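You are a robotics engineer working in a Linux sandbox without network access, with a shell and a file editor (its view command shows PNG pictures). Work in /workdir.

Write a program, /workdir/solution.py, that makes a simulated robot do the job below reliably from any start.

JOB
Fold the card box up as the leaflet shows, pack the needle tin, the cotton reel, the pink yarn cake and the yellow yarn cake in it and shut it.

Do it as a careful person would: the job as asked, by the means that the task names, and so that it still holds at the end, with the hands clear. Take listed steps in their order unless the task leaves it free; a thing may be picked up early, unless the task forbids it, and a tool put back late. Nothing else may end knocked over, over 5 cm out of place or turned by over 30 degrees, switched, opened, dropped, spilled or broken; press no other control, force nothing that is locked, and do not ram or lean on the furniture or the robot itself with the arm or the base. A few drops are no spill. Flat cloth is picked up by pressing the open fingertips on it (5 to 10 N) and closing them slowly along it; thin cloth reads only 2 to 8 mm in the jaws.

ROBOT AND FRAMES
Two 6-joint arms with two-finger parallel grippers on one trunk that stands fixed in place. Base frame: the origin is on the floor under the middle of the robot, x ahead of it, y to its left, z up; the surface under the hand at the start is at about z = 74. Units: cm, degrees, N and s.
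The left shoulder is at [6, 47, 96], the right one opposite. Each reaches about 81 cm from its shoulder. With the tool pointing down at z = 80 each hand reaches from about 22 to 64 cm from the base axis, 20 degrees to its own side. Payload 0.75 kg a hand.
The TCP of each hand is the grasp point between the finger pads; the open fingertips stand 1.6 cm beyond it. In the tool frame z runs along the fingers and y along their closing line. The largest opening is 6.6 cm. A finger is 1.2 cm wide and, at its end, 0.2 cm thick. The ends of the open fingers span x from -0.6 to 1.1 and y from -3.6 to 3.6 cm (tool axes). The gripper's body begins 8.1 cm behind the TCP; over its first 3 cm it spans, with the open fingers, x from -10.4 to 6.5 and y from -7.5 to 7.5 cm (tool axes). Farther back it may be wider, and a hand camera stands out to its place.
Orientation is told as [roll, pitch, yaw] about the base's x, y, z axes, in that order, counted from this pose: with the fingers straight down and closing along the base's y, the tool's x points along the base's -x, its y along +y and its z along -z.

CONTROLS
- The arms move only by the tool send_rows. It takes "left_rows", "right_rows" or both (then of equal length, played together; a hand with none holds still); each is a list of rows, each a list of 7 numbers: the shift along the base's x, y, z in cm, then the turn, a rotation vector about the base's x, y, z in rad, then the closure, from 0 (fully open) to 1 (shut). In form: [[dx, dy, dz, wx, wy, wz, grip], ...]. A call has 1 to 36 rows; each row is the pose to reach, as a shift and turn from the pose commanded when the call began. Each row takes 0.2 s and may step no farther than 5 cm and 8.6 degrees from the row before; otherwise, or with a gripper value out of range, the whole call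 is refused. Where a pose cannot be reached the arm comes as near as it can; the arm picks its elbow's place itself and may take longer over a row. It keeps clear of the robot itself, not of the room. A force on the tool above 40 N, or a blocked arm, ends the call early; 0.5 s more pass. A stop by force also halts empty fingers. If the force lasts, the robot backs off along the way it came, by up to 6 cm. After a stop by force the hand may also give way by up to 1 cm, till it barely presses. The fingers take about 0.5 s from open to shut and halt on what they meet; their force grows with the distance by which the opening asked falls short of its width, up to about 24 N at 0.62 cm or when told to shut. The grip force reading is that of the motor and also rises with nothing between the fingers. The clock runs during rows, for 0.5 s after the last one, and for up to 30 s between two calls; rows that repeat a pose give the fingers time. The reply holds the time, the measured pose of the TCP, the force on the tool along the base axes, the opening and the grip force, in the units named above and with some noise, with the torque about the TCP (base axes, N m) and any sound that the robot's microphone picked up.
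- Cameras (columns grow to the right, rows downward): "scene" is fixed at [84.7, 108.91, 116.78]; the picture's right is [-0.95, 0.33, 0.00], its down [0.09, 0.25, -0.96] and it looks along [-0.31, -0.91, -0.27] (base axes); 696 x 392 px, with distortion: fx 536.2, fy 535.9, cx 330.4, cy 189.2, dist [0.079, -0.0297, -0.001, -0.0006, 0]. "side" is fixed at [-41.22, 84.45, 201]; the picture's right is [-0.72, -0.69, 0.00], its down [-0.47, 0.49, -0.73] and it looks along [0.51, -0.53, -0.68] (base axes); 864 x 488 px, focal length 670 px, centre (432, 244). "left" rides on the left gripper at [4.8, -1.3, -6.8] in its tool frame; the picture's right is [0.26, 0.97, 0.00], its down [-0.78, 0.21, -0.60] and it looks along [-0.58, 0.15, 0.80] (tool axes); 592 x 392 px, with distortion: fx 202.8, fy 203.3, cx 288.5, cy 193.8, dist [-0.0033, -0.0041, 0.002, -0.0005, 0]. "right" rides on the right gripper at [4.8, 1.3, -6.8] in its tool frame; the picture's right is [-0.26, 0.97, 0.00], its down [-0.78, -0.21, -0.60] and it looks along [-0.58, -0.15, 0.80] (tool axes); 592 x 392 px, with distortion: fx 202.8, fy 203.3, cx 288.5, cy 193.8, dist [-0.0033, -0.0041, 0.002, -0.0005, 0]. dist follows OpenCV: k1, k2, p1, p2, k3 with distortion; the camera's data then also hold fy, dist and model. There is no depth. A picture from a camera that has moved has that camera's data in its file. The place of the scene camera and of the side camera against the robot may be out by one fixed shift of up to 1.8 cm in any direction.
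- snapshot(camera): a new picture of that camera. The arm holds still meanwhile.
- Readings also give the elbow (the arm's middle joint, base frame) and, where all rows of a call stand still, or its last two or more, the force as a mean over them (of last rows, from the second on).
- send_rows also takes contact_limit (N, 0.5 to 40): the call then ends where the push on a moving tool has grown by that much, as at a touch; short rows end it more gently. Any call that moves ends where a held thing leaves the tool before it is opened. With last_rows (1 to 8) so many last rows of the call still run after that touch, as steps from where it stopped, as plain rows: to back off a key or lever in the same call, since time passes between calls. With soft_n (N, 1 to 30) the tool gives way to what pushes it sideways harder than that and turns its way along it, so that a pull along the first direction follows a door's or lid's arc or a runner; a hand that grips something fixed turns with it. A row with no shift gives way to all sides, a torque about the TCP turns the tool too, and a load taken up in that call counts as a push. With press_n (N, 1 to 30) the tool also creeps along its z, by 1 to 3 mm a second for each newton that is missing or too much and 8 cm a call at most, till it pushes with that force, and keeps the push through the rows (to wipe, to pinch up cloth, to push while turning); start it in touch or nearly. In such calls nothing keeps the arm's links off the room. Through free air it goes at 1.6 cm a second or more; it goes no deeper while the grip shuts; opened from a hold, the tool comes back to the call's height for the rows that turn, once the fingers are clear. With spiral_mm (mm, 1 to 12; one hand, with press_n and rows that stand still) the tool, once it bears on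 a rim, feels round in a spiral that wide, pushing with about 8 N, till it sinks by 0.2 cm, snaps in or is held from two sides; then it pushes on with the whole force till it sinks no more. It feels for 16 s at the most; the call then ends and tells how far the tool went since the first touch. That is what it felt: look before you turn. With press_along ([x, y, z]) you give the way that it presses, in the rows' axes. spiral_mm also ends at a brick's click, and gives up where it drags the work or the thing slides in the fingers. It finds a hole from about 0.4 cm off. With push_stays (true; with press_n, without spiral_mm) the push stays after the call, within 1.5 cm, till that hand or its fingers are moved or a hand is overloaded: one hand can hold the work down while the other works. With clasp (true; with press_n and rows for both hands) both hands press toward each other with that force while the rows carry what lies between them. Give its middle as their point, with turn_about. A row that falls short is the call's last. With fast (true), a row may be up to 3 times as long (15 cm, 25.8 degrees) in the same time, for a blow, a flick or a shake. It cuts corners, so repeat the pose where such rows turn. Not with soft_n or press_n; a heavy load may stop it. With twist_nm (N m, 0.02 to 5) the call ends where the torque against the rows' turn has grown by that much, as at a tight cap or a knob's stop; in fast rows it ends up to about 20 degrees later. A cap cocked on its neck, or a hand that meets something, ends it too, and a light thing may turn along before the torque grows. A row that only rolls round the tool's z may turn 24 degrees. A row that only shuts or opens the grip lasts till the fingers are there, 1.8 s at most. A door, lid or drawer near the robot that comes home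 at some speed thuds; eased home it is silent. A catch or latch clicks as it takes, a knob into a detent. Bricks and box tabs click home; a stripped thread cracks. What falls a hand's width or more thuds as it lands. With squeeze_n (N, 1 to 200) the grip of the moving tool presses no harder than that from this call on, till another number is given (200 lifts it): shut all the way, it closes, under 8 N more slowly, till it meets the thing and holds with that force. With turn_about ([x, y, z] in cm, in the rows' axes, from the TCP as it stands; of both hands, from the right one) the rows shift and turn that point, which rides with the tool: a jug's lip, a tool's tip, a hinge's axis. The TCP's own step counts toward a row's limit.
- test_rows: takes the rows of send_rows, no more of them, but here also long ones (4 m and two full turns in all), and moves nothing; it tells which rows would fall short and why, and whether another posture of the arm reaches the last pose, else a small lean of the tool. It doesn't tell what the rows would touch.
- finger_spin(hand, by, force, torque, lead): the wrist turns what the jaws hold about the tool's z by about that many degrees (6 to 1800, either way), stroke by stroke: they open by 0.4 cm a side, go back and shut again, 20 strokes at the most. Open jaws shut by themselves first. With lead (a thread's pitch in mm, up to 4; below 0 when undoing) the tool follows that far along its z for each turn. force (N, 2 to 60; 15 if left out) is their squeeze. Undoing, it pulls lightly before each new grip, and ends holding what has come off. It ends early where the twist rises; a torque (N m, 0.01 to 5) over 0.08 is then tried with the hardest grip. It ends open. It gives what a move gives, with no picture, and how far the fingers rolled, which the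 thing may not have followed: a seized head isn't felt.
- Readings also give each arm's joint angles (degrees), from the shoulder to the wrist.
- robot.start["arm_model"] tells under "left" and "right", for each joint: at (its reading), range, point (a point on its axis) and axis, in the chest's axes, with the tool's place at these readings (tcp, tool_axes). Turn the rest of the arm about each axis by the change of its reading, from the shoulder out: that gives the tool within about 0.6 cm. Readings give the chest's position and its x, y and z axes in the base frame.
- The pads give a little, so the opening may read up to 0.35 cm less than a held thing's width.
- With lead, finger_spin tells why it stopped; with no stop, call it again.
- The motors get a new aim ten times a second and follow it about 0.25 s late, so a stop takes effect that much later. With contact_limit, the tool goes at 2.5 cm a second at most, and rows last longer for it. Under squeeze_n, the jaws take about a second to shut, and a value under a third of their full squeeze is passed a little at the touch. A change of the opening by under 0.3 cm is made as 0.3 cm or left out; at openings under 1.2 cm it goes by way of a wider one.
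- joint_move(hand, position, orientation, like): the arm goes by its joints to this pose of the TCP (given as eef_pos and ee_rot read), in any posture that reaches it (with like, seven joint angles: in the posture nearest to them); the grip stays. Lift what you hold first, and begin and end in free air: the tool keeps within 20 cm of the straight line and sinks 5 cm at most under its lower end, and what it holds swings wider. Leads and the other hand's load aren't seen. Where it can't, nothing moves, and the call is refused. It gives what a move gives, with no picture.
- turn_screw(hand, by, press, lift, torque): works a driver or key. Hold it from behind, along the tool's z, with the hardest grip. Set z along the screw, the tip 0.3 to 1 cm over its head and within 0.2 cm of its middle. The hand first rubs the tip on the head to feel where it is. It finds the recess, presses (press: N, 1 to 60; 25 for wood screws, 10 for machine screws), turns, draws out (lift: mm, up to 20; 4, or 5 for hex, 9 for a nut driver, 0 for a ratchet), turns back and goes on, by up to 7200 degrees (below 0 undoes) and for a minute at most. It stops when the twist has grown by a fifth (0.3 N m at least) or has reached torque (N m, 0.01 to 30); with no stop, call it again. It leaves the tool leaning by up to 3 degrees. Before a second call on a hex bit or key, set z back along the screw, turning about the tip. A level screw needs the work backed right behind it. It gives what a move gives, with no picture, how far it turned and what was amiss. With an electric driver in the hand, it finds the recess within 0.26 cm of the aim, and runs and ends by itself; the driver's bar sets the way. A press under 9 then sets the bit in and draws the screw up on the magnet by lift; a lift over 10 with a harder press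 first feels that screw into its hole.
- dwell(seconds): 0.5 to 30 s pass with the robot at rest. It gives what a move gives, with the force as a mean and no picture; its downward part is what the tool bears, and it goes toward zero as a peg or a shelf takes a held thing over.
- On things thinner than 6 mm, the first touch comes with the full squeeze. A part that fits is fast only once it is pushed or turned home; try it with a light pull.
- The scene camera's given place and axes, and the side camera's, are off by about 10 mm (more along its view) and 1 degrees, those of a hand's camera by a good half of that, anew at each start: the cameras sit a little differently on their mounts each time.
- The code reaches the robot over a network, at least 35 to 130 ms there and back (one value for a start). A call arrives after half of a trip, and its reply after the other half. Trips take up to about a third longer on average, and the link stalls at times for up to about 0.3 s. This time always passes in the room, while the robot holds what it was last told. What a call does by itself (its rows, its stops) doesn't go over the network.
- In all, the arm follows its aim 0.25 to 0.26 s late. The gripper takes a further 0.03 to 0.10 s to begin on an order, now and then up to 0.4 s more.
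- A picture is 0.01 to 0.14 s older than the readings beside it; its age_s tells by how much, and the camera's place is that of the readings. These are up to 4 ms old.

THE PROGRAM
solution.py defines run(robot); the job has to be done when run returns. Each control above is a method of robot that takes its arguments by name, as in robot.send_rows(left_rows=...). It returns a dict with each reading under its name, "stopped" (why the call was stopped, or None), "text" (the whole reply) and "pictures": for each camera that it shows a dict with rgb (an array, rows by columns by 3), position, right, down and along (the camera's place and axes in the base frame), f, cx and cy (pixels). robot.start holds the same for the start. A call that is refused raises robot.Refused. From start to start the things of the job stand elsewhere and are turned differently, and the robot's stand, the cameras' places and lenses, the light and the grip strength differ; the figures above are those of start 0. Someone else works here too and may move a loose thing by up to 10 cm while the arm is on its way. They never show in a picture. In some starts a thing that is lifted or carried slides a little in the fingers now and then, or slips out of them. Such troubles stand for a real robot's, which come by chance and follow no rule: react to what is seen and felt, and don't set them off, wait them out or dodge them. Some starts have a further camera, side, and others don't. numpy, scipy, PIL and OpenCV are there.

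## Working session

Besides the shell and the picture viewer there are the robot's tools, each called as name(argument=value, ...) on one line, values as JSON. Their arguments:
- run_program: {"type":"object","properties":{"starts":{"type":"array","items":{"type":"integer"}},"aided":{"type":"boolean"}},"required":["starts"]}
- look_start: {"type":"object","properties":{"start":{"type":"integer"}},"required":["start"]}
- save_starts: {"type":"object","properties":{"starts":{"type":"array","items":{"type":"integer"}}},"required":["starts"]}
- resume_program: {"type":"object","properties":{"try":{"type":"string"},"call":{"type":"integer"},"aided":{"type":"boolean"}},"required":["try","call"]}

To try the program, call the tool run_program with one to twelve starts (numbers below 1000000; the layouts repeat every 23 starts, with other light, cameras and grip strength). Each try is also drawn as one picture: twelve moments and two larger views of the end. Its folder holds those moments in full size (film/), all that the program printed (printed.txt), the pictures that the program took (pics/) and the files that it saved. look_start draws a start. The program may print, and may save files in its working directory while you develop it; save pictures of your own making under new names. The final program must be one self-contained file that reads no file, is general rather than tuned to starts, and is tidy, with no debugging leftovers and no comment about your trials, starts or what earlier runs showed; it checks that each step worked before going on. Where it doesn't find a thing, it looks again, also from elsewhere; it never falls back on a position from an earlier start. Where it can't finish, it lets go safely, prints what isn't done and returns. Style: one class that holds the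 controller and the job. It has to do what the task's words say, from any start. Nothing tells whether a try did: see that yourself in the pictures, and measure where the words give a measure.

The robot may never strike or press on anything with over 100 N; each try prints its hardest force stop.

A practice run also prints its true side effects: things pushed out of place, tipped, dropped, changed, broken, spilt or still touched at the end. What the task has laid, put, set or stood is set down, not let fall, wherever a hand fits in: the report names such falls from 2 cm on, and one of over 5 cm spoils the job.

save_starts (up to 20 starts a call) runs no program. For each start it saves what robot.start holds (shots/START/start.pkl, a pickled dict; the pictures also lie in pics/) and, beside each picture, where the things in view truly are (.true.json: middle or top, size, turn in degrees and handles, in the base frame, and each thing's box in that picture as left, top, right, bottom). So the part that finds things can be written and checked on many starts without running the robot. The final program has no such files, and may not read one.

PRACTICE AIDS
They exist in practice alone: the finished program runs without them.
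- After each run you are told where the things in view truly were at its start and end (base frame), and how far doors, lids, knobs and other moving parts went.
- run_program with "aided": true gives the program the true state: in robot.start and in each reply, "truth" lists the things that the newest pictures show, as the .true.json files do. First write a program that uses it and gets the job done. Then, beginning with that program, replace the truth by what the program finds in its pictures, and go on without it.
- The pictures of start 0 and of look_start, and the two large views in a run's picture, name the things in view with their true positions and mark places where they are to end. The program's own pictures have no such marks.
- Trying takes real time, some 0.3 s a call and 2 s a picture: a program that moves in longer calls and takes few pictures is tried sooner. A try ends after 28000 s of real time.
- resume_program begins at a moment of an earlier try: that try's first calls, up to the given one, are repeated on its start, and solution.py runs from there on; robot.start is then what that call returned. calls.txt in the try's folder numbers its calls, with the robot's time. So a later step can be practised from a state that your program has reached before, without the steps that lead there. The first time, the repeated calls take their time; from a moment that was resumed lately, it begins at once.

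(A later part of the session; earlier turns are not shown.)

```bash
cd /workdir && sed -n 1,360p prog/d_job.py
```

```text
    # Getting ready.

    def until(self, done, act, tries=4):
        """Act and check till a step has worked; after a mishap, back off and begin with a look."""
        for attempt in range(tries + 1):
            try:
                if done():
                    return
                if attempt < tries:
                    act(attempt)
            except (RuntimeError, self.robot.Refused):
                self.back_off()
        raise RuntimeError('it did not work in several tries')

    def post(self, hand, place, leaning):
        """A way in the box frame from one in the base frame that is given for the left hand."""
        k = HANDS[hand]
        tool = lean(k * leaning[0], leaning[1], k * leaning[2])
        return Way(self.in_box_frame((place[0], k * place[1])) + vec(0, 0, place[2]),
                   self.axes.T @ tool * vec(1, self.mirror, 1), OPEN)

    def survey(self):
        """Look round with both hands, find the blank and calibrate the arms on it."""
        views = [self.read_picture(hand, self.robot.start['pictures'][hand]) for hand in HANDS]
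        for hand in HANDS:
            self.travel(hand, self.post(hand, *SURVEY[-1]))
        for posts in (SURVEY, SEARCH, SURVEY):
            for hand in HANDS:
                for post in posts:
                    self.travel(hand, self.post(hand, *post), hold=2)
                    views.append(self.snapshot(hand))
                self.travel(hand, self.post(hand, *SURVEY[-1]))
            if self.find_blank(views):
                self.surveyed = views
                return
            views = []
        raise RuntimeError('the blank is not to be seen')

    def fit_blank(self, views, reach):
        fits = [self.fit_box(view, PANELS, reach=reach, floating=True) for view in views]
        return [fit for fit in fits if fit.share > 0.8 and len(fit.points) > 25]

    def find_blank(self, views):
        fingers = {}
        for hand in HANDS:
            trials = [self.fit_fingers(view) for view in views if view.hand == hand][-3:]
            self.mounts[hand], fingers[hand] = max(
                trials, key=lambda trial: (np.abs(trial[1](trial[0])) < 1).sum())
        for view in views:
            self.place_camera(view, self.offsets[view.hand], self.mounts[view.hand])
        guesses = []
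        for mirror in (1, -1):
            self.origin, self.axes = vec(42, 0, TABLE_HEIGHT), np.diag(vec(1, mirror, 1))
            self.search_box(views, range(-90, 91, 3), 35)
            guesses.append((sum(fit.share ** 4 for fit in self.fit_blank(views, 30)),
                            mirror, self.origin, self.axes))
        _, self.mirror, self.origin, self.axes = max(guesses)
        self.front, self.back = ('right', 'left')[::self.mirror]
        for reach in (30, 12, 5):
            fits = self.fit_blank(views, reach)
            error = self.calibrate(fits, fingers)
            for view in views:
                self.place_camera(view, self.offsets[view.hand], self.mounts[view.hand])
        xs, ys = np.arange(15, 40, 0.5), np.r_[-55:-35, 35:55]
        table = sum(self.rectified(view, view.kinds, xs, ys) for view in views) < 0
        self.table_edge = xs[table.mean(axis=1) < 0.6].max(initial=15) + 0.5
        counts = [sum(fit.view.hand == hand for fit in fits) for hand in HANDS]
        return error < 1 and min(counts) >= 3

    def find_things(self):
        for name in THINGS:
            sightings = [sighting for view in self.surveyed
                         for sighting in self.find_thing(view, name)]
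            if sightings:
                self.places[name] = min(sightings, key=lambda sighting: sighting[1])[0]
            else:
                self.search_thing(name)

    def search_thing(self, name):
        """Look for a thing from place after place, first on the side where it was last seen."""
        last = self.places.get(name, np.zeros(3))[1]
        for hand in sorted(HANDS, key=lambda hand: -HANDS[hand] * last):
            for other in HANDS:
                self.stand_by(other)
            for post in SEARCH:
                self.travel(hand, self.post(hand, *post), hold=2)
                sightings = self.find_thing(self.snapshot(hand), name)
                if sightings:
                    self.places[name] = sightings[0][0]
                    self.stand_by(hand)
                    return
        raise RuntimeError(f'the {name} is not to be seen')

    def in_the_way(self, name, place):
        """Whether a thing there is in the work area or in the blank's way to it."""
        radius = THINGS[name].length / 2
        spot = place[:2] * vec(1, self.mirror)
        if np.linalg.norm(spot - np.clip(spot, *WORK_AREA)) < radius:
            return True
        shift, turn = self.way_to(FOLDING_Y, near=True)
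        rim = np.vstack([flat.rim for flat in PANELS.values()]) - self.in_box_frame(place)
        return any(np.linalg.norm((rim + self.in_box_frame(place)) @ rot(z=part * turn).T
                                  + part * shift - self.in_box_frame(place), axis=1).min()
                   < radius + 2.5 for part in np.linspace(0.2, 1, 9))

    def parking_place(self, name):
        """The nearest bare spot of table that is out of the way."""
        here = self.places[name]
        others = [place[:2] for other, place in self.places.items() if other != name]
        spots = [vec(x, np.sign(here[1]) * y) for x in range(30, 55, 2) for y in range(34, 53, 2)]
        for spot in sorted(spots, key=lambda spot: np.linalg.norm(spot - here[:2])):
            if (spot[0] > self.table_edge + 6 and not self.in_the_way(name, spot * vec(1, 0.95))
                    and all(np.linalg.norm(spot - other) > 11 for other in others)):
                return spot
        raise RuntimeError(f'there is no room to put the {name} aside')

    def clear_work_area(self):
        def blocking():
            return [name for name, place in self.places.items() if self.in_the_way(name, place)]

        def put_aside(_):
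            name = blocking()[0]
            hand = self.sight_thing(name)
            if name in blocking():
                spot = self.parking_place(name)
                self.pick_up(hand, name)
                self.carry(hand, name, self.in_box_frame(spot), 4.5)
                self.places[name] = vec(*spot, self.places[name][2])
        self.until(lambda: not blocking(), put_aside, 10)
        for hand in HANDS:
            self.stand_by(hand)

    # Moving the box.

    def way_to(self, y, near):
        """The shift and the turn, in the box frame, that put the box square at its work place:
        near the robot to reach its far panels, else with table to be seen round its near ones."""
        x = BOX_X if near else max(BOX_X, self.table_edge + 11)
        return self.in_box_frame((x, self.mirror * y)), heading(self.axes[0])

    def bring_box(self, y, look, near=False):
        for _ in range(7):
            shift, turn = self.way_to(y, near)
            if (np.abs(self.axes @ shift)[:2] < (0.9, 1.8)).all() and abs(turn) < 4.5:
                return
            slide = self.pull_tray if self.angles['inner wall'] > 45 else self.drag_blank
            slide(shift, turn)
            self.origin, self.axes = self.origin + self.axes @ shift, self.axes @ rot(z=turn)
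            for hand in HANDS:
                self.stand_by(hand)
            look()
        raise RuntimeError('the box does not slide into place')

    def drag_blank(self, shift, turn):
        """Slide the blank under the fingertips of both hands, which outrun it a little."""
        ways = {}
        for hand, y in ((self.back, 18), (self.front, -4)):
            self.press(hand, 0, y, lean(90 * np.sign(y), 25, 90 * np.sign(y)), 0, 8)
            path = [part * shift + rot(z=part * turn) @ vec(0, y, 0.45)
                    for part in np.linspace(0, 1.1, 5)]
            ways[hand] = [Way(tip, push=1.3 * unit(path[-1] - path[0]) + vec(0, 0, -8))
                          for tip in path] + [Way(push=vec(0, 0, -8)), Way(push=NO_PUSH)]
        self.move(ways, step=1)
        self.move({hand: [Way(self.aim(hand).tip + vec(0, 0, 8))] for hand in HANDS})

    def grip_tray(self):
        self.travel(self.front, Way(TRAY_GRIP + vec(0, 0, 5), lean(0, 0, 180), 3.3))
        self.go(self.front, Way(TRAY_GRIP), Way(opening=0), hold=3)
        if not 0.5 < self.gap(self.front) < 1.3:
            raise RuntimeError('the front wall is not between the fingers')

    def pull_tray(self, shift, turn):
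        self.stand_by(self.back, 38)
        self.grip_tray()
        self.go(self.front, Way(shift + rot(z=turn) @ TRAY_GRIP, lean(0, 0, 180 + turn)), step=1.2,
                hold=2)
        self.go(self.front, Way(opening=2.6), hold=2)

    # Folding.

    def fold_flank(self, name, hand, y, crease, width, roll, opening, most, seconds):
        """Fold a side or a wing while the other hand holds the card down.

        The outer fingertip lifts the panel's edge by friction, then bends the panel far past
        upright, since the crease springs back by two fifths.
        """
        s = name[1]
        home, holder = (1, self.front) if hand == self.back else (-1, self.back)

        def at(out, up, push=(0, 0), roll=roll, tilt=0, gap=opening, aside=0):
            outer = vec(s * (crease + out), y + home * aside, up + 0.48 * sind(tilt))
            return Way(outer - vec(s * cosd(roll), 0, -sind(roll)) * gap / 2,
                       rot(y=s * roll) @ lean(90 * home, tilt, 90 * home), gap,
                       vec(-s * push[0], 0, push[1]))

        def bending(angle, force=1):
            force *= 2.5 + max(angle - 120, 0) / 30
            out, up = rot(z=angle)[:2, :2] @ vec(width - 1.25, -HALF_CARD) + vec(0, HALF_CARD)
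            return at(out, up, force * vec(sind(angle), cosd(angle)), 0, 30, 2.5, 1.5)

        def go(ways, brace=0, **pace):
            held = [Way(push=vec(s * brace, 0, -20))] * len(ways)
            self.move({hand: ways, holder: held}, **pace)

        def lift(rest, force, angles):
            edge, below = width * cosd(rest), max(width * sind(rest) - 0.15, 0)
            go([at(edge + 0.7, 0.9), at(edge + 0.6, 0.3), at(edge + 0.55, 0, (0, -2))], step=1.5,
               hold=2)
            go([at(edge - 0.22, 0, (3, -2)), at(edge - 0.22, 0.15, (force, 0))], 0.6 * force,
               step=0.3, hold=3)
            go([at(width * cosd(a) - 0.22, width * sind(a) - below, (force, 0)) for a in angles],
               0.6 * force, step=0.33, hold=2)

        rest = max(self.angles[name], 0)
        out = width + 0.7 if rest < 40 else width * cosd(rest - 20) + 1
        self.travel(hand, at(out, 9, gap=opening if rest < 40 else OPEN))
        if not self.push[holder].any():
            self.press(holder, -s * 4.3, y + 1.5, lean(90, 38, 90), 0, 20)
        if rest < 7:
            lift(0, 6.5, (10, 32))
            go([at(width + 0.9, 3)], step=1.5)
            rest = 12
        if rest < 40:
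            lift(rest, 4.5, np.linspace(rest, 52, 4)[1:])
            if rest < 22 and s * (self.aim(hand).tip - self.tip(hand))[0] > 1.7:
                go([at(width + 1.5, 5)], step=1.5)
                return
        else:
            go([at(out, 2.5, gap=OPEN)])
        go([at(width * (0.9 * cosd(a) + 0.1 * (cosd(a) - sind(a) + part)) + HALF_CARD * sind(a),
               width * part, (force, 0), 0, tilt, gap)
            for a, part, force, tilt, gap in ((55, 0.62, 4, 13, 0.75 * opening),
                                              (72, 0.66, 3, 30, 2.5))], step=0.6)
        go([bending(a) for a in (90, 105, 120, 135, most)], step=0.6, hold=2)
        told = most
        for _ in range(5):
            tip = self.tip(hand)
            reached = heading((s * tip[0] - crease + 1.25, tip[2] - 0.38)) + 1
            if reached > most - 2.5:
                break
            told = min(told + most - reached, most + 30)
            go([bending(told)], step=0.3, hold=2)
        self.wait(seconds)
        go([bending(a, 0) for a in (140, 120, 100)]
           + [at(1.6, up, (0, 0), 0, 30, 2.5) for up in (width - 1, 8)], step=1.2)
        self.angles[name] = 0.59 * reached

    def fold_side(self, s):
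        name = 'side', s
        panels = [part for part in PANELS if part[0] not in ('front ear', 'back ear')]
        look = partial(self.look, self.front, 4 * s, -13, [name], panels)

        def done():
            self.stand_by(self.back)
            look()
            return self.angles[name] > 84

        def act(attempt):
            self.bring_box(FOLDING_Y, look, near=s > 0)
            more = min(90 - self.angles[name], 5 * attempt) if self.angles[name] > 70 else 0
            self.fold_flank(name, self.front, -6.5 if s > 0 else -2, 8.15, 5.32, 3.5, OPEN,
                            149 + more, 9)
        self.until(done, act, 7)

    def fold_ear(self, name):
        """Take an ear between the fingers and swing it in, far past square."""
        s = name[1]
        k, hand, holder = (1, self.back, self.front) if name[0] == 'back ear' else (
            -1, self.front, self.back)
        look = partial(self.look, hand, 3 * s, 13 * k, [name],
                       [part for part in PANELS if part == name or part[0] != name[0]])

        def at(angle, height=3.2, opening=0.0):
            wall = 8.15 + (height - HALF_CARD) * cosd(self.angles['side', s])
            return Way(vec(s * (wall - 4.5 * sind(angle)), k * (8.31 + 4.5 * cosd(angle)), height),
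                       lean(0, 0, k * s * (90 + angle)), opening)

        def done():
            look()
            return self.angles[name] > 80

        def act(attempt):
            if not self.push[holder].any():
                self.bring_box(FOLDING_Y, look)
                self.press(holder, 0, -11.5 * k, lean(-90 * k, 38, -90 * k), OPEN, 20)
            start, most = max(self.angles[name], -15), 156 + 3 * attempt
            self.travel(hand, at(start, 7.5, 5.5))
            self.go(hand, at(start, 3.2, 5.5), at(start, 3.2, 1.5), at(start), step=1.5, hold=2)
            if not 0.08 < self.gap(hand) < 0.5:
                raise RuntimeError('the ear is not between the fingers')
            self.go(hand, *map(at, np.linspace(start, most, 26)), hold=20)
            self.go(hand, *map(at, np.linspace(most, 90, 11)), at(90, 3.2, 2.4), at(90, 3.2, 2.4),
                    at(90, 7.5, 2.4), step=1.5)
            self.angles[name] = 90.0
        self.until(done, act)

    def fold_ears(self):
        for end, hand in (('front ear', self.front), ('back ear', self.back)):
            self.stand_by(self.front if hand == self.back else self.back)
            for s in (-1, 1):
                self.angles[end, s] = min(self.angles[end, s], -12.0)
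            for s in (-1, 1):
                self.fold_ear((end, s))

    def at_front(self, out, up, roll=3.5, opening=OPEN, push=(0, 0), finger=1):
        """The front hand's outer (1) or inner (-1) fingertip, from the front wall's crease."""
        middle = vec(0, -8.66 - out, up) + finger * vec(0, cosd(roll), sind(roll)) * opening / 2
        return Way(middle, rot(x=roll) @ lean(0, 0, 180), opening, vec(0, *push))

    def work_front(self, ways, brace=0, **pace):
        held = [Way(push=vec(0, -brace, -25))] * len(ways)
        self.move({self.front: ways, self.back: held}, **pace)

    def hold_floor(self, look):
        if not self.push[self.back].any():
            self.bring_box(FOLDING_Y, look)
            self.press(self.back, 0, 7, lean(90, 38, 90), 0, 25)

    def raise_front_wall(self):
        """Lift the front strip's edge by friction, roll the fingertip under it and raise it."""
        at, go = self.at_front, self.work_front
        look = partial(self.look, self.front, 0, -15, ['front wall'])

        def done():
            look()
            return self.angles['front wall'] > 33

        def act(attempt):
            self.hold_floor(look)
            force = 3.5 + 0.7 * attempt
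            self.travel(self.front, at(11.7, 8))
            go([at(11.7, 1), at(11.7, 0.3), at(11.7, 0.3)], step=2)
            go([at(11.7, 0, push=(0, -4))], step=1, hold=1)
            go([at(10.9, 0, push=(force, -4)), at(10.8, 1.2, 12, push=(force, 0))], 3, step=0.33)
            go([at(10.2, 2.8, 35, push=(2.5, 0.5))], 3, step=0.4)
            go([at(9.7 * cosd(a) + HALF_CARD * sind(a), HALF_CARD + 9.7 * sind(a), roll,
                   push=1.5 * vec(sind(a), cosd(a)))
                for a, roll in ((25, 50), (45, 45), (65, 35), (90, 30))], step=0.7, hold=3)
            go([at(5, 8.3, 30), at(9, 6, 30), at(15.5, 5, 30)])
            self.angles['front wall'] = 42.0
        self.stand_by(self.back)
        self.until(done, act)

    def lock_front_wall(self):
        """Roll the inner wall over the ears and press its tabs into the floor's slots."""
        at, go = self.at_front, self.work_front
        hinges = {'front wall': 90.0, 'wall top': 84.0, 'inner wall': 96.0}

        def on_inner_wall(angle):
            top = min(0.85 * angle, 90)
            return (vec(0, 5.46) + 0.66 * vec(-sind(top), cosd(top))
                    + rot(z=angle)[:2, :2] @ vec(HALF_CARD, 3.4))

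        def roll_over():
            low = min(self.angles['front wall'] - 7, 60)
            self.travel(self.front, at(15.5, 3, 30))
            go([at(9.5 * cosd(low) + 0.4, 9.5 * sind(low), 30, 4.8, finger=-1)]
               + [at(9.3 * cosd(a) + 0.4, 9.3 * sind(a), 30, 4.8, 1.5 * vec(sind(a), cosd(a)), -1)
                  for a in np.linspace(low, 90, 4)[1:]], step=0.9)
            go([at(*(on_inner_wall(a) + vec(0.2, 0)), 30, 4.8, 2 * vec(cosd(a), -sind(a)), -1)
```

```bash
cd /workdir && sed -n 360,700p prog/d_job.py
```

```text
            go([at(*(on_inner_wall(a) + vec(0.2, 0)), 30, 4.8, 2 * vec(cosd(a), -sind(a)), -1)
                for a in (20, 40, 60, 75)], step=0.6)
            for angle, outer, force in ((90, 3.2, 3), (105, 2.8, 5), (120, 2.5, 5), (135, 2.2, 4),
                                        (150, 2.0, 3), (165, 1.8, 2)):
                span = on_inner_wall(angle) - vec(0.1, outer)
                go([at(*on_inner_wall(angle), heading((-span[0], span[1])), np.hypot(*span),
                       (0, -force), -1)], step=0.4)
            go([at(-2.7, 0.9, 0, 2.9, (0, -2), -1)], step=0.4)
            go([at(-1.5, 0.9, 0, 1.7, (0, -2), -1), at(-0.33, 0.9, 0, 0, (0, -2))], step=0.3, hold=4)
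            go([at(-0.33, 0.9, 0, 0, (0, -2))], hold=2, squeeze_n=5)
            go([at(-0.33, 0.4, 0, 0, (0, -14))], step=0.2, hold=3)
            go([at(-0.33, 0.5, 0, 1.1, (0, -2), 0)], hold=4, squeeze_n=200)
            go([at(-0.33, 0.9, 0, 3, finger=0), at(-0.33, 7, 0, 3, finger=0)])

        def done():
            self.look(self.front, 0, -9, ['front wall'])
            return self.angles['front wall'] > 80 and 'click' in self.sounds

        def act(_):
            self.hold_floor(lambda: self.look(self.front, 0, -9))
            if self.angles['front wall'] < 80:
                roll_over()
            else:
                self.travel(self.front, at(-0.6, 7, 0, 0))
            self.angles.update(hinges)
            go([at(-0.6, 7, 0, 0), at(-0.6, 5.9, 0, 0)], hold=2)
            go([at(-0.6, 5.7, 0, 0, (0, -20))], hold=4)
            go([at(-0.6, 9, 0, 0)])
        self.sounds = ''
        self.until(done, act)
        self.stand_by(self.back)

    @staticmethod
    def on_lid(wall, lid, along, off):
        """A point along the lid from its crease and off its middle plane, toward the inside."""
        crease = vec(0, 8.66, HALF_CARD) + rot(x=wall) @ vec(0, 5.28, 0)
        return crease + rot(x=wall + lid) @ vec(0, along, off)

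    def look_at_tray(self):
        self.look(self.front, 0, -8)

    def fold_back_wall(self):
        """Tip the tray back till the lid's end stays off the table, then raise the lid from below."""
        crease = vec(0, 8.66, 0)

        def tipped(angle):
            return Way(crease + rot(x=-angle) @ (TRAY_GRIP - crease),
                       rot(x=-angle) @ lean(0, 0, 180))

        def raised(*steps):
            return [Way(self.on_lid(angle, 0, along, -0.3)) for angle, along in steps]

        def done():
            self.stand_by(self.front)
            self.look(self.back, 0, 24, ['back wall'])
            return self.angles['back wall'] > 17

        def act(attempt):
            self.stand_by(self.back)
            self.look_at_tray()
            self.bring_box(LID_Y, self.look_at_tray, near=True)
            self.travel(self.back, Way(vec(0, 38, 16), lean(90, 50, 90), 0))
            self.grip_tray()
            most = 40 + 4 * attempt
            self.go(self.front, *map(tipped, np.linspace(0, most, 5)), step=1.5, hold=15)
            self.go(self.front, *map(tipped, np.linspace(most, 0, 5)), Way(push=vec(0, 0, -3)),
                    step=1.5, hold=3)
            self.go(self.back, Way(vec(0, 37, 1)), Way(vec(0, 29, 1)), step=1.5)
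            self.go(self.back, *raised((10, 15), (20, 15), (35, 14.8), (50, 14.5), (65, 14),
                                       (80, 13.5), (88, 13.5)), step=1.2, hold=10)
            self.go(self.back, *raised((80, 13.8), (65, 13.8), (50, 13.8), (35, 13.8)),
                    Way(vec(0, 34, 8)), Way(vec(0, 38, 18)), step=1.5)
            self.go(self.front, Way(opening=2.6, push=NO_PUSH), hold=2)
            self.angles['back wall'] = 25.0
        self.until(done, act)

    def fold_on_lid(self, name, s, along, least, fold):
        """Fold a wing or the flap while the front hand holds the lid flat on the table."""
        def arc(*angles):
            return [Way(self.on_lid(angle, 0, along, 0.3) - vec(4 * s, 0, 0)) for angle in angles]

        def look_at_lid():
            self.stand_by(self.front)
            self.look(self.back, 0, 24, ['back wall'])

        def done():
            nonlocal rest
            if not self.push[self.front].any():
                look_at_lid()
                self.bring_box(LID_Y, look_at_lid, near=s > 0)
                self.stand_by(self.back, 38)
                rest = self.angles['back wall']
                self.travel(self.front, arc(50)[0]._replace(tool=lean(270, 38, 270), opening=0))
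                self.go(self.front, *arc(35, 25, 15, 5, 0), Way(push=vec(0, 0, -20)), step=1.5)
                self.angles['back wall'] = 0.0
            self.look(self.back, 4 * s, 30, [name], LID_PANELS)
            return self.angles[name] > least

        rest = self.angles['back wall']
        self.until(done, fold, 7)
        self.stand_by(self.back, 38)
        self.go(self.front, Way(push=NO_PUSH), *arc(5, 15, 25, 35, 50), step=1.5)
        self.angles['back wall'] = rest

    def fold_wing(self, s):
        name = 'wing', s

        def fold(attempt):
            more = 4 * attempt if self.angles[name] > 70 else 0
            self.fold_flank(name, self.back, 24.5, 7.7, 4.52, 10, 4.5, 158 + more, 7)
        self.fold_on_lid(name, s, 9.56, 88, fold)

    def fold_flap(self):
        """Fold the flap not quite square, so that it will bear on the front wall from inside."""
        width = 4.58

        def at(out, up, roll=3.5, opening=OPEN, push=(0, 0)):
            middle = vec(0, 30.25 + out, up) + vec(0, -cosd(roll), sind(roll)) * opening / 2
            return Way(middle, rot(x=-roll) @ lean(0, 0, 180), opening, vec(0, -push[0], push[1]))

        def bending(angle, roll=30, opening=5, force=3.5):
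            out, up = rot(z=angle)[:2, :2] @ vec(width - 1.3, -HALF_CARD) + vec(0, HALF_CARD)
            return at(out, up, roll, opening, force * vec(sind(angle), cosd(angle)))

        def go(ways, brace=0, **pace):
            held = [Way(push=vec(0, brace, -25))] * len(ways)
            self.move({self.back: ways, self.front: held}, **pace)

        def fold(attempt):
            force = 4 + 0.8 * attempt
            outside = [at(width + 0.6, 1), at(width + 0.6, 0.3), at(width + 0.6, 0, push=(0, -4))]
            touch = at(width - 0.22, 0, push=(force, -4))
            self.travel(self.back, at(width + 0.6, 9))
            if self.angles['flap'] < 25:
                go(outside, step=1.5, hold=1)
                go([touch] + [at(width * cosd(a) - 0.22, width * sind(a), push=(force, 0))
                              for a in (10, 20, 30)], 3, step=0.33, hold=3)
                go([at(width + 1.2, 3)] + outside, step=1.5, hold=1)
                go([touch, at(width - 0.3, 0.6, 12, push=(force, 0)),
                    at(width - 0.7, 1.2, 35, push=(3.5, 1))], 3, step=0.25)
            else:
                go([at(width + 0.6, 1.2), at(width - 0.7, 1.2, 35)], step=1.5)
            go([at(width - 1.7, 1.9, 45, push=(3, 1.5))], 3, step=0.25)
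            go([bending(60, 40, OPEN), bending(90, 30, OPEN), bending(118)], step=0.5, hold=2)
            self.wait(3)
            go([bending(90, force=0), bending(60, force=0), at(4, width - 1.5, 30, 5),
                at(7, 7, 30, 5)], step=1.2)
            self.angles['flap'] = 74.0
        self.fold_on_lid('flap', 0, 3.6, 60, fold)

    # Packing.

    def grasp(self, hand, name):
        """The way at which the hand can take a thing with least risk of touching anything else."""
        thing, place = THINGS[name], self.places[name]
        target = vec(*place[:2], self.origin[2] + 0.9)
        inward = heading(SHOULDER[hand] - target)
        cameras = (place[2], place[2] + 180) if thing.length > thing.width else (
            inward + np.arange(0, 360, 15))
        body = np.array([(x, y, z) for x, half, z in ((-11.8, 3, -11), (6, 3, -8.5), (0, 7.6, -8.5))
                         for y in (half, -half)])
        others = [other[:2] for key, other in self.places.items() if key != name]
        choices = []
        for camera in cameras:
            for tilt in (0, 10, 20, 30, 40, 48, -10, -20):
                tool = lean(inward, tilt, camera)
                wrist = target - tool @ (FINGERTIP + vec(0, 0, WRIST_TO_TCP)) - SHOULDER[hand]
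                roll = abs(wrapped(camera - inward))
                if np.linalg.norm(wrist) > WRIST_REACH - 0.5 or roll > 160:
                    continue
                points = target + body @ tool.T
                leaflet = np.minimum(points[:, 0] - 55, 32 - np.abs(points[:, 1])).max()
                fingers = [target[:2] + s * 4.2 * tool[:2, 1] for s in (1, -1)]
                room = min([np.linalg.norm(f - other) for f in fingers for other in others] + [6])
                cost = (abs(tilt) / 10 + 20 * abs(tool[2, 1]) + roll / 90 + max(leaflet, 0) - 2 * room
                        + max(np.abs(points[:, 1]).max() - 60, 0) + max(20 - points[:, 0].min(), 0))
                choices.append((cost, Way(self.in_box_frame(place) + vec(0, 0, 0.9),
                                          self.axes.T @ tool * vec(1, self.mirror, 1), OPEN)))
        for _, way in sorted(choices, key=lambda choice: choice[0])[:25]:
            if self.within_reach(hand, way):
                return way
        raise RuntimeError(f'the {name} is out of reach')

    def within_reach(self, hand, way):
        rows = []
        final = self.joints_for(hand, way.tip, way.tool)
        above = self.joints_for(hand, way.tip + vec(0, 0, 10), way.tool)
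        for joints in ((self.goal[hand] + above) / 2, above, final):
            load = self.deflection(hand, joints, NO_PUSH)
            rows.append(self.as_row(hand, *self.arm(hand, joints + load / 2)[:2], 0.0))
        return 'fall short' not in self.robot.test_rows(**{hand + '_rows': rows})['text']

    def sight_thing(self, name):
        """Bring the nearer hand over a thing, ready to take it, and find it anew from there."""
        for _ in range(6):
            expected = self.places[name]
            hand, other = ('left', 'right') if expected[1] > 0 else ('right', 'left')
            if abs((self.origin + self.axes @ self.aim(other).tip)[1] - expected[1]) < 35:
                self.stand_by(other)
            way = self.grasp(hand, name)
            self.travel(hand, way._replace(tip=way.tip - 9 * way.tool[:, 2]), hold=2)
            sightings = self.find_thing(self.snapshot(hand), name)
            if sightings:
                self.places[name] = sightings[0][0]
                if np.linalg.norm((self.places[name] - expected)[:2]) < 1.5:
                    return hand
            else:
                self.search_thing(name)
        raise RuntimeError(f'the {name} does not stay in view')

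    def holds(self, hand, name):
        return abs(self.gap(hand) - THINGS[name].grip) < 0.55

    def pick_up(self, hand, name):
        way = self.grasp(hand, name)
        self.go(hand, way._replace(tip=way.tip - 3 * way.tool[:, 2]), hold=1)
        self.go(hand, way._replace(tip=2 * way.tip - self.tip(hand) - 3 * way.tool[:, 2]), step=1.5)
        self.go(hand, Way(opening=0), hold=6, squeeze_n=8)
        if not self.holds(hand, name):
            raise RuntimeError(f'the {name} is not between the fingers')

    def carry(self, hand, name, goal, height, tool=None):
        """Carry the held thing at a height, set it down and let go of it."""
        start, goal = self.aim(hand).tip, goal + vec(0, 0, 0.9)
        self.carrying = True
        try:
            self.go(hand, Way(vec(*start[:2], height)), Way(vec(*goal[:2], height), tool))
            self.go(hand, Way(goal + vec(0, 0, 2)), Way(goal), step=1.5, hold=2)
        finally:
            self.carrying = False
            self.places[name][:2] = (self.origin + self.axes @ self.tip(hand))[:2]
        if not self.holds(hand, name):
            raise RuntimeError(f'the {name} has slipped')
        self.go(hand, Way(opening=min(THINGS[name].width + 1.2, OPEN)), hold=3, squeeze_n=200)
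        self.go(hand, Way(goal + vec(0, 0, 8)))

    def is_packed(self, name):
        return np.abs(self.in_box_frame(self.places[name])).max() < 6.5

    def pack(self, name):
        def act(_):
            hand = self.sight_thing(name)
            if self.is_packed(name):
                return
            home = 1 if hand == self.back else -1
            x, y = THINGS[name].slot
            self.stand_by(self.front if hand == self.back else self.back)
            self.pick_up(hand, name)
            self.carry(hand, name, vec(x, home * y + 0.15, 2 * HALF_CARD),
                       self.clear_height() + 1 if hand == self.back else 9, lean(0, 0, 180))
            self.stand_by(hand)

        self.stand_by(self.back)
        self.look_at_tray()
        if not any(map(self.is_packed, THINGS)):
            self.bring_box(PACKING_Y, self.look_at_tray)
        self.until(lambda: self.is_packed(name), act, 6)

    # Shutting.

    def shut_lid(self):
        """Raise the back wall, fold the lid over it and tuck the flap in behind the front wall."""
        def behind(tip, tilt, opening):
            return Way(tip + vec(0, cosd(tilt), -sind(tilt)) * opening / 2, lean(90, tilt, 180),
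                       opening)

        def astride(lid, height=4.6, y=8.75):
            wall = vec(0, y, height)
            top = min((self.on_lid(90, lid, along, -HALF_CARD) for along in np.arange(3, 8, 0.02)),
                      key=lambda point: abs(np.linalg.norm(point - wall) - 6.5))
            return Way((wall + top) / 2, lean(90, heading((y - top[1], top[2] - height)), 180), 6.5)

        def done():
            self.stand_by(self.back)
            self.look(self.front, 0, -8, ['back wall', 'lid'])
            return self.angles['back wall'] + self.angles['lid'] > 174

        def act(_):
            front, back = self.front, self.back
            low = self.angles['back wall'] - 10
            self.travel(back, behind(vec(0, 33, 4), 50, 0))
            self.travel(front, Way(vec(0, -12, 6), lean(270, 55, 270), 4))
            self.go(front, Way(vec(0, -8.95, 3.5)), step=1.5)
            self.go(back, *[behind(self.on_lid(a, 0, 13.5, -0.3), 50, 0)
                            for a in np.linspace(low, 90, 7)], step=1.2)
            self.go(back, *[behind(self.on_lid(90, lid, along, -0.2), tilt, opening)
                            for lid, along, tilt, opening
                            in ((15, 12, 50, 0), (28, 9, 50, 3), (38, 6.5, 48, 6.5))],
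                    astride(48, 4.6, 9.7), astride(58, 4.5, 9.5), astride(64), astride(69),
                    step=0.8, hold=2)
            self.go(front, Way(vec(0, -12, 4.5)), Way(vec(0, -12, 7.6)), Way(vec(0, -9.5, 7.6)),
                    step=1.2)
            self.go(front, Way(vec(0, -7.05, 7.6)), step=0.5, hold=2)
            self.move({front: [Way(vec(0, -7.2, 6.5))], back: [astride(78, 4.4)]}, step=0.25, hold=2)
            self.go(front, Way(vec(0, -10, 7)), Way(vec(0, -14, 10)), step=1)
            self.go(back, astride(84, 4.3), astride(90, 4.3), astride(91.5, 4.2), step=0.25, hold=5)
            tip = self.aim(back).tip
            self.go(back, Way(tip + vec(0, 0.7, 0.3)), Way(tip + vec(0, 2, 3)), step=0.5)
            self.angles.update({'back wall': 90.0, 'lid': 90.0})
        self.until(done, act)
        self.stand_by(self.front)

    # The job.

    def steps(self):
        return [('find the blank', self.survey),
                ('find the things', self.find_things),
                ('clear the work area', self.clear_work_area),
                ('fold up the far side', partial(self.fold_side, 1)),
                ('fold up the near side', partial(self.fold_side, -1)),
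                ('fold in the ears', self.fold_ears),
                ('raise the front wall', self.raise_front_wall),
                ('lock the front wall', self.lock_front_wall),
                ('fold the back wall', self.fold_back_wall),
                ('fold the far wing', partial(self.fold_wing, 1)),
                ('fold the near wing', partial(self.fold_wing, -1)),
                ('fold the flap', self.fold_flap),
                *[(f'pack the {name}', partial(self.pack, name)) for name in THINGS],
                ('shut the lid', self.shut_lid)]

    def run(self):
        steps = self.steps()
        for index, (_, step) in enumerate(steps):
            try:
                step()
            except (RuntimeError, self.robot.Refused) as trouble:
                self.back_off()
                print(f'Not done, as {trouble}:', ', '.join(name for name, _ in steps[index:]))
                return
        print('The box is folded, packed and shut.')


def run(robot):
    BoxPacker(robot).run()
```

```bash
cd /workdir && cat dev.py; cat mkdev.sh; cat build.sh; cat vw.py; cat ed.py; cat lg.sh; cat colstat.py
```

```text
# ---- development harness ----
import base64, pickle, sys, time, traceback
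np.set_printoptions(precision=2, suppress=True, linewidth=220)
KEYS = {'front wall': 'front wall', 'wall top': 'wall top', 'inner wall': 'inner wall', 'back wall': 'back wall', 'lid': 'lid', 'flap': 'lid flap'}
def short(n): return n if isinstance(n, str) else f'{n[0]}{n[1]:+d}'
class Proxy:
    def __init__(s, robot, dev):
        s.r, s.dev, s.Refused, s.start, s.n = robot, dev, robot.Refused, robot.start, 0
    def __getattr__(s, k):
        def call(**kw):
            s.n += 1
            try: rep = getattr(s.r, k)(**kw)
            except s.Refused as e:
                s.dev.log(f'REFUSED {k} {e}'); raise
            s.dev.take(rep); s.last = rep
            return rep
        return call
class Dev(BoxPacker):
    def __init__(s, robot):
        s.T, s.shown, s.f, s.nv, s.t = {}, {}, open('log.txt', 'w'), 0, 0
        super().__init__(Proxy(robot, s)); s.take(robot.start); s.first = 0
    def take(s, rep):
        for t in rep.get('truth') or []: s.T[t['name']] = t
        s.t = rep.get('time_s', s.t)
    def log(s, *a, show=False):
        print(f'[{s.robot.n} {s.t:.0f}s]', *a, file=s.f, flush=True)
        if show: print(f'[{s.robot.n}]', *a)
    def tname(s, n):
        if isinstance(n, str): return 'card box ' + KEYS.get(n, n)
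        side = 'right' if n[1] * s.mirror > 0 else 'left'
        return f"card box {side} {'lid wing' if n[0] == 'wing' else n[0]}"
    def true_angles(s): return {n: s.T[s.tname(n)]['now'] for n in PANELS if 'now' in s.T.get(s.tname(n), {})}
    def box_error(s):
        b = s.T.get('card box')
        if not b: return f'box {s.origin} {heading(s.axes[0] * vec(1, -s.mirror, 1)):.1f}'
        yaw = heading(s.axes[:, 0] * s.mirror)
        return f"box {s.origin} err {s.origin[:2] - b['centre'][:2]} yaw {yaw:.1f} err {wrapped(yaw - b['yaw']):.1f}"
    def where(s, depth=2):
        f, tag = sys._getframe(depth), []
        while f and len(tag) < 2:
            if f.f_code.co_name not in ('move', 'go', 'work_front', 'play', 'note', 'anchor'): tag.append(f'{f.f_code.co_name}:{f.f_lineno}')
            f = f.f_back
        return '<'.join(tag)
    def note(s, reply):
        super().note(reply)
        now = {n: v for n, v in s.true_angles().items() if abs(v - s.shown.get(n, 0)) >= 1}; s.shown.update(now)
        x = ''
        for h in HANDS:
            t, a = s.tip(h), s.aim(h)
            if t[2] < 14 or np.linalg.norm(t - a.tip) > 0.6: x += f" {h[0].upper()}{t.round(1)} d{(t - a.tip).round(1)} F{(vec(*reply[h + '_force']) @ s.axes).round(0)} o{s.gap(h)}"
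        s.log(s.where(), x, ' '.join(f'{short(n)}={v}' for n, v in now.items()), ' '.join(re.findall('heard: [^.]*', reply['text'])),
              f"STOP {reply['stopped']}" if reply['stopped'] else '', 'REACH ' + reply['text'][:300] if 'out of reach' in reply['text'] else '')
    def snapshot(s, hand):
        pic = s.robot.snapshot(camera=hand)['pictures'][hand]; s.nv += 1
        with open(f'view{s.robot.n:03d}.pkl', 'wb') as f:
            pickle.dump(dict(hand=hand, pic={**pic, 'rgb': cv2.imencode('.png', pic['rgb'])[1]}, state=s.state(), truth=dict(s.T), where=s.where()), f)
        return s.read_picture(hand, pic)
    def state(s):
        return {k: v for k, v in s.__dict__.items() if k not in ('robot', 'surveyed', 'f', 'T', 'shown', 'first', 'readings')} | {
            'calls': s.robot.n, 'readings': {k: v for k, v in s.readings.items() if k not in ('pictures', 'truth', 'text')}}
    def fit_box(s, *a, **kw):
        s.lastfit = fit = super().fit_box(*a, **kw); return fit
    def match_box(s, view, steady, panels, hinges):
        ok = super().match_box(view, steady, panels, hinges); fit = s.__dict__.pop('lastfit'); T = s.true_angles()
        s.log(f'LOOK ok={ok} share {fit.share:.2f} n={len(fit.points)} sig {fit.sigma[[0, 1, 5]]}', s.box_error(),
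              ' '.join(f"{short(n)} {fit.angles[n]:.0f}±{g:.1f}/{T.get(n)}" for n, g in zip(hinges, fit.sigma[6:])))
        return ok
    def find_blank(s, views):
        t = time.process_time(); ok = super().find_blank(views); s.__dict__.pop('lastfit', None)
        s.log('BLANK', ok, s.mirror, s.box_error(), s.offsets, s.mounts, 'edge', s.table_edge, f'cpu {time.process_time() - t:.0f}'); return ok
    def calibrate(s, fits, fingers):
        e = super().calibrate(fits, fingers); s.log(f'CAL {e:.2f} fits', [(f.view.hand[0], len(f.points)) for f in fits]); return e
    def find_thing(s, view, name, *a, **kw):
        r = super().find_thing(view, name, *a, **kw); t = s.T.get(name)
        if r or 'find_things' not in s.where(): s.log('THING', name, [(p.round(1), round(e, 2)) for p, e in r], t and (t['centre'], t['yaw']))
        return r
    def back_off(s):
        s.log('MISHAP', ' | '.join(f'{f.name}:{f.lineno}' for f in traceback.extract_tb(sys.exc_info()[2])), sys.exc_info()[1], show=True)
        s.mishaps = getattr(s, 'mishaps', 0) + 1
        super().back_off()
        if s.mishaps > MAX_MISHAPS: raise Enough
    def steps(s):
        def wrap(i, name, step):
            def f():
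                if i > LAST_STEP: raise Enough
                s.log(f'STEP {i} {name}'); step(); s.__dict__.pop('lastfit', None)
                with open('states.txt', 'a') as g: print(i + 1, s.robot.n, base64.b64encode(pickle.dumps(s.state())).decode(), file=g)
                s.log(f'DONE {i} {name}', s.box_error(), ' '.join(f'{short(n)}={v}' for n, v in s.true_angles().items() if abs(v) > 3))
            return name, f
        return [wrap(i, *st) for i, st in enumerate(super().steps())][s.first:]
class Enough(Exception): pass
MAX_MISHAPS, LAST_STEP, RESUME = 6, 99, None
def run(robot):
    d = Dev(robot)
    if RESUME:
        st = pickle.loads(base64.b64decode(RESUME[1])); d.first = RESUME[0]; d.robot.n = st.pop('calls')
        if 'left_joint angles' in robot.start: st.pop('readings')
        d.__dict__.update(st)
    try: d.run()
    except Enough: print('enough')
    except Exception:
        d.log('CRASH', traceback.format_exc(), show=True)
    print(f't={d.t:.0f}', ' '.join(f'{short(n)}={v}' for n, v in d.true_angles().items() if abs(v) > 3))
#!/bin/bash
# usage: mkdev.sh [python settings] [run step]   e.g. mkdev.sh "LAST_STEP=4" 079_start5 3
./build.sh; cat main.py dev.py > solution.py; echo "$1" >> solution.py
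if [ -n "$2" ]; then l=$(grep "^$3 " runs/$2*/states.txt | tail -1); echo "RESUME=($3,'$(echo $l | cut -d' ' -f3)')" >> solution.py; echo "resume at call $(echo $l | cut -d' ' -f2) of $(ls -d runs/$2*)"; fi
python3 -m py_compile solution.py
#!/bin/bash
cat prog/a_head.py prog/b_motion.py prog/c_vision.py prog/d_job.py > main.py
import sys,pickle,glob
from main import *
np.set_printoptions(precision=2,suppress=True,linewidth=200)
def loadview(f):
    d=pickle.load(open(f,'rb'));p=BoxPacker.__new__(BoxPacker);p.__dict__.update(d['state']);pic=dict(d['pic']);pic['rgb']=cv2.imdecode(pic['rgb'],1)
    p.rgb=pic['rgb'];p.T=d['truth'];p.where=d['where'];p.file=f
    return p,p.read_picture(d['hand'],pic)
KEYS={'flap':'lid flap'}
def tname(p,n):
    if isinstance(n,str): return 'card box '+KEYS.get(n,n)
    return f"card box {'right' if n[1]*p.mirror>0 else 'left'} {'lid wing' if n[0]=='wing' else n[0]}"
def true_angles(p): return {n:p.T.get(tname(p,n),{}).get('now',0) for n in PANELS}
def draw(p,v,angles=None,kinds=False):
    im=p.rgb[:,:,::-1].copy()
    if kinds: im=(im*0.5+np.where(v.kinds[...,None]>0,(0,100,0),np.where(v.kinds[...,None]<0,(100,0,0),(0,0,0)))).astype(np.uint8)
    if angles is not None:
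        for part in p.shape(angles).values():
            for x,y in p.pixels(v,p.origin+part.rim@p.axes.T):
                if 0<x<591 and 0<y<391: im[int(y+.5),int(x+.5)]=(0,0,255)
    im=im[::-1,::-1].copy();cv2.putText(im,p.file[5:-4],(5,15),0,0.5,(0,0,255),1);return im
def sheet(ims,cols,out='v/m.png',sc=1):
    while len(ims)%cols: ims.append(ims[0]*0)
    im=np.vstack([np.hstack(ims[i:i+cols]) for i in range(0,len(ims),cols)]);cv2.imwrite(out,cv2.resize(im,None,fx=sc,fy=sc,interpolation=cv2.INTER_AREA if sc<1 else cv2.INTER_CUBIC))
if __name__=='__main__':
    mode=sys.argv[1];ims=[]
    for f in sys.argv[3:]:
        p,v=loadview(f)
        if 'r' in mode: ims.append(draw(p,v))
        if 'k' in mode: ims.append(draw(p,v,true_angles(p) if 't' in mode else p.angles,True))
        if 'o' in mode: ims.append(draw(p,v,true_angles(p) if 't' in mode else p.angles))
    sheet(ims,int(sys.argv[2]))
def edit(p,*pairs):
    s=open(p).read()
    for a,b in zip(pairs[::2],pairs[1::2]):
        if isinstance(a,tuple):
            assert s.count(a[0])==1,(s.count(a[0]),a[0]);i=s.index(a[0]);j=s.index(a[1],i) if a[1] else len(s);s=s[:i]+b+s[j:]
        else:
            assert s.count(a)==1,(s.count(a),a);s=s.replace(a,b)
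    open(p,'w').write(s)
A,B,C,D='prog/a_head.py','prog/b_motion.py','prog/c_vision.py','prog/d_job.py'
#!/bin/bash
# summary of runs: lg.sh 081
for d in runs/$1*; do echo "== $d"; grep -E "${2:-LOOK|DONE|MISHAP|CRASH|STOP|heard}" $d/log.txt | grep -v "find the" | sed -e 's/ sig \[[^]]*\]//' -e 's/ box \[ *\([-0-9.]*\) *\([-0-9.]*\) *[0-9.]* *\]/ (\1 \2)/' -e 's/np.float64//g' | cut -c1-${3:-200}; done
from vw import *
def stats(f):
    p,v=loadview(f);b=p.T['card box'];o=vec(*b['centre'][:2],74);A=true_angles(p)
    fit=p.fit_box(v,tuple(PANELS));
    m=p.box_mask(v,A,p.origin,p.axes)
    card=cv2.erode(m,np.ones((15,15)))>0;near=(cv2.dilate(m,np.ones((101,101)))>0)&(cv2.dilate(m,np.ones((21,21)))==0)
    dark=cv2.dilate((v.light<-1.35).astype(np.uint8),np.ones((9,9)))>0
    w=v.redness+v.yellowness;near&=~dark&(p.filled(v,[np.array([(p.table_edge+1,-50,74),(56,-50,74),(56,50,74),(p.table_edge+1,50,74)])[[0,1,2,3]]])>0);card&=~dark
    sh=near&(v.light<-0.3);q=[5,50,95]
    if card.sum()<100 or sh.sum()<50: return
    print(f[5:-4],v.hand[0],'clip %.2f'%(p.rgb.max(2)>250).mean(),'card w',np.percentile(w[card],q),'l',np.percentile(v.light[card],q),'shadow w',np.percentile(w[sh],q),'l',np.percentile(v.light[sh],q))
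for f in sys.argv[1:]: stats(f)
```

```bash
cd /workdir && ls runs | tail -8; ls runs/081_start5/view* | tr '\n' ' '; python3 vw.py rkt 2 runs/081_start5/view228.pkl runs/081_start5/view230.pkl runs/081_start5/view248.pkl
```

```text
079_start0
079_start5
079_start6
080_start6
081_start0
081_start5
081_start6
082_start5
runs/081_start5/view006.pkl runs/081_start5/view008.pkl runs/081_start5/view010.pkl runs/081_start5/view012.pkl runs/081_start5/view014.pkl runs/081_start5/view016.pkl runs/081_start5/view018.pkl runs/081_start5/view020.pkl runs/081_start5/view023.pkl runs/081_start5/view025.pkl runs/081_start5/view027.pkl runs/081_start5/view029.pkl runs/081_start5/view031.pkl runs/081_start5/view033.pkl runs/081_start5/view035.pkl runs/081_start5/view037.pkl runs/081_start5/view041.pkl runs/081_start5/view052.pkl runs/081_start5/view063.pkl runs/081_start5/view075.pkl runs/081_start5/view087.pkl runs/081_start5/view110.pkl runs/081_start5/view112.pkl runs/081_start5/view132.pkl runs/081_start5/view134.pkl runs/081_start5/view144.pkl runs/081_start5/view146.pkl runs/081_start5/view154.pkl runs/081_start5/view158.pkl runs/081_start5/view170.pkl runs/081_start5/view180.pkl runs/081_start5/view182.pkl runs/081_start5/view190.pkl runs/081_start5/view194.pkl runs/081_start5/view206.pkl runs/081_start5/view208.pkl runs/081_start5/view228.pkl runs/081_start5/view230.pkl runs/081_start5/view248.pkl runs/081_start5/view254.pkl runs/081_start5/view260.pkl 
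```

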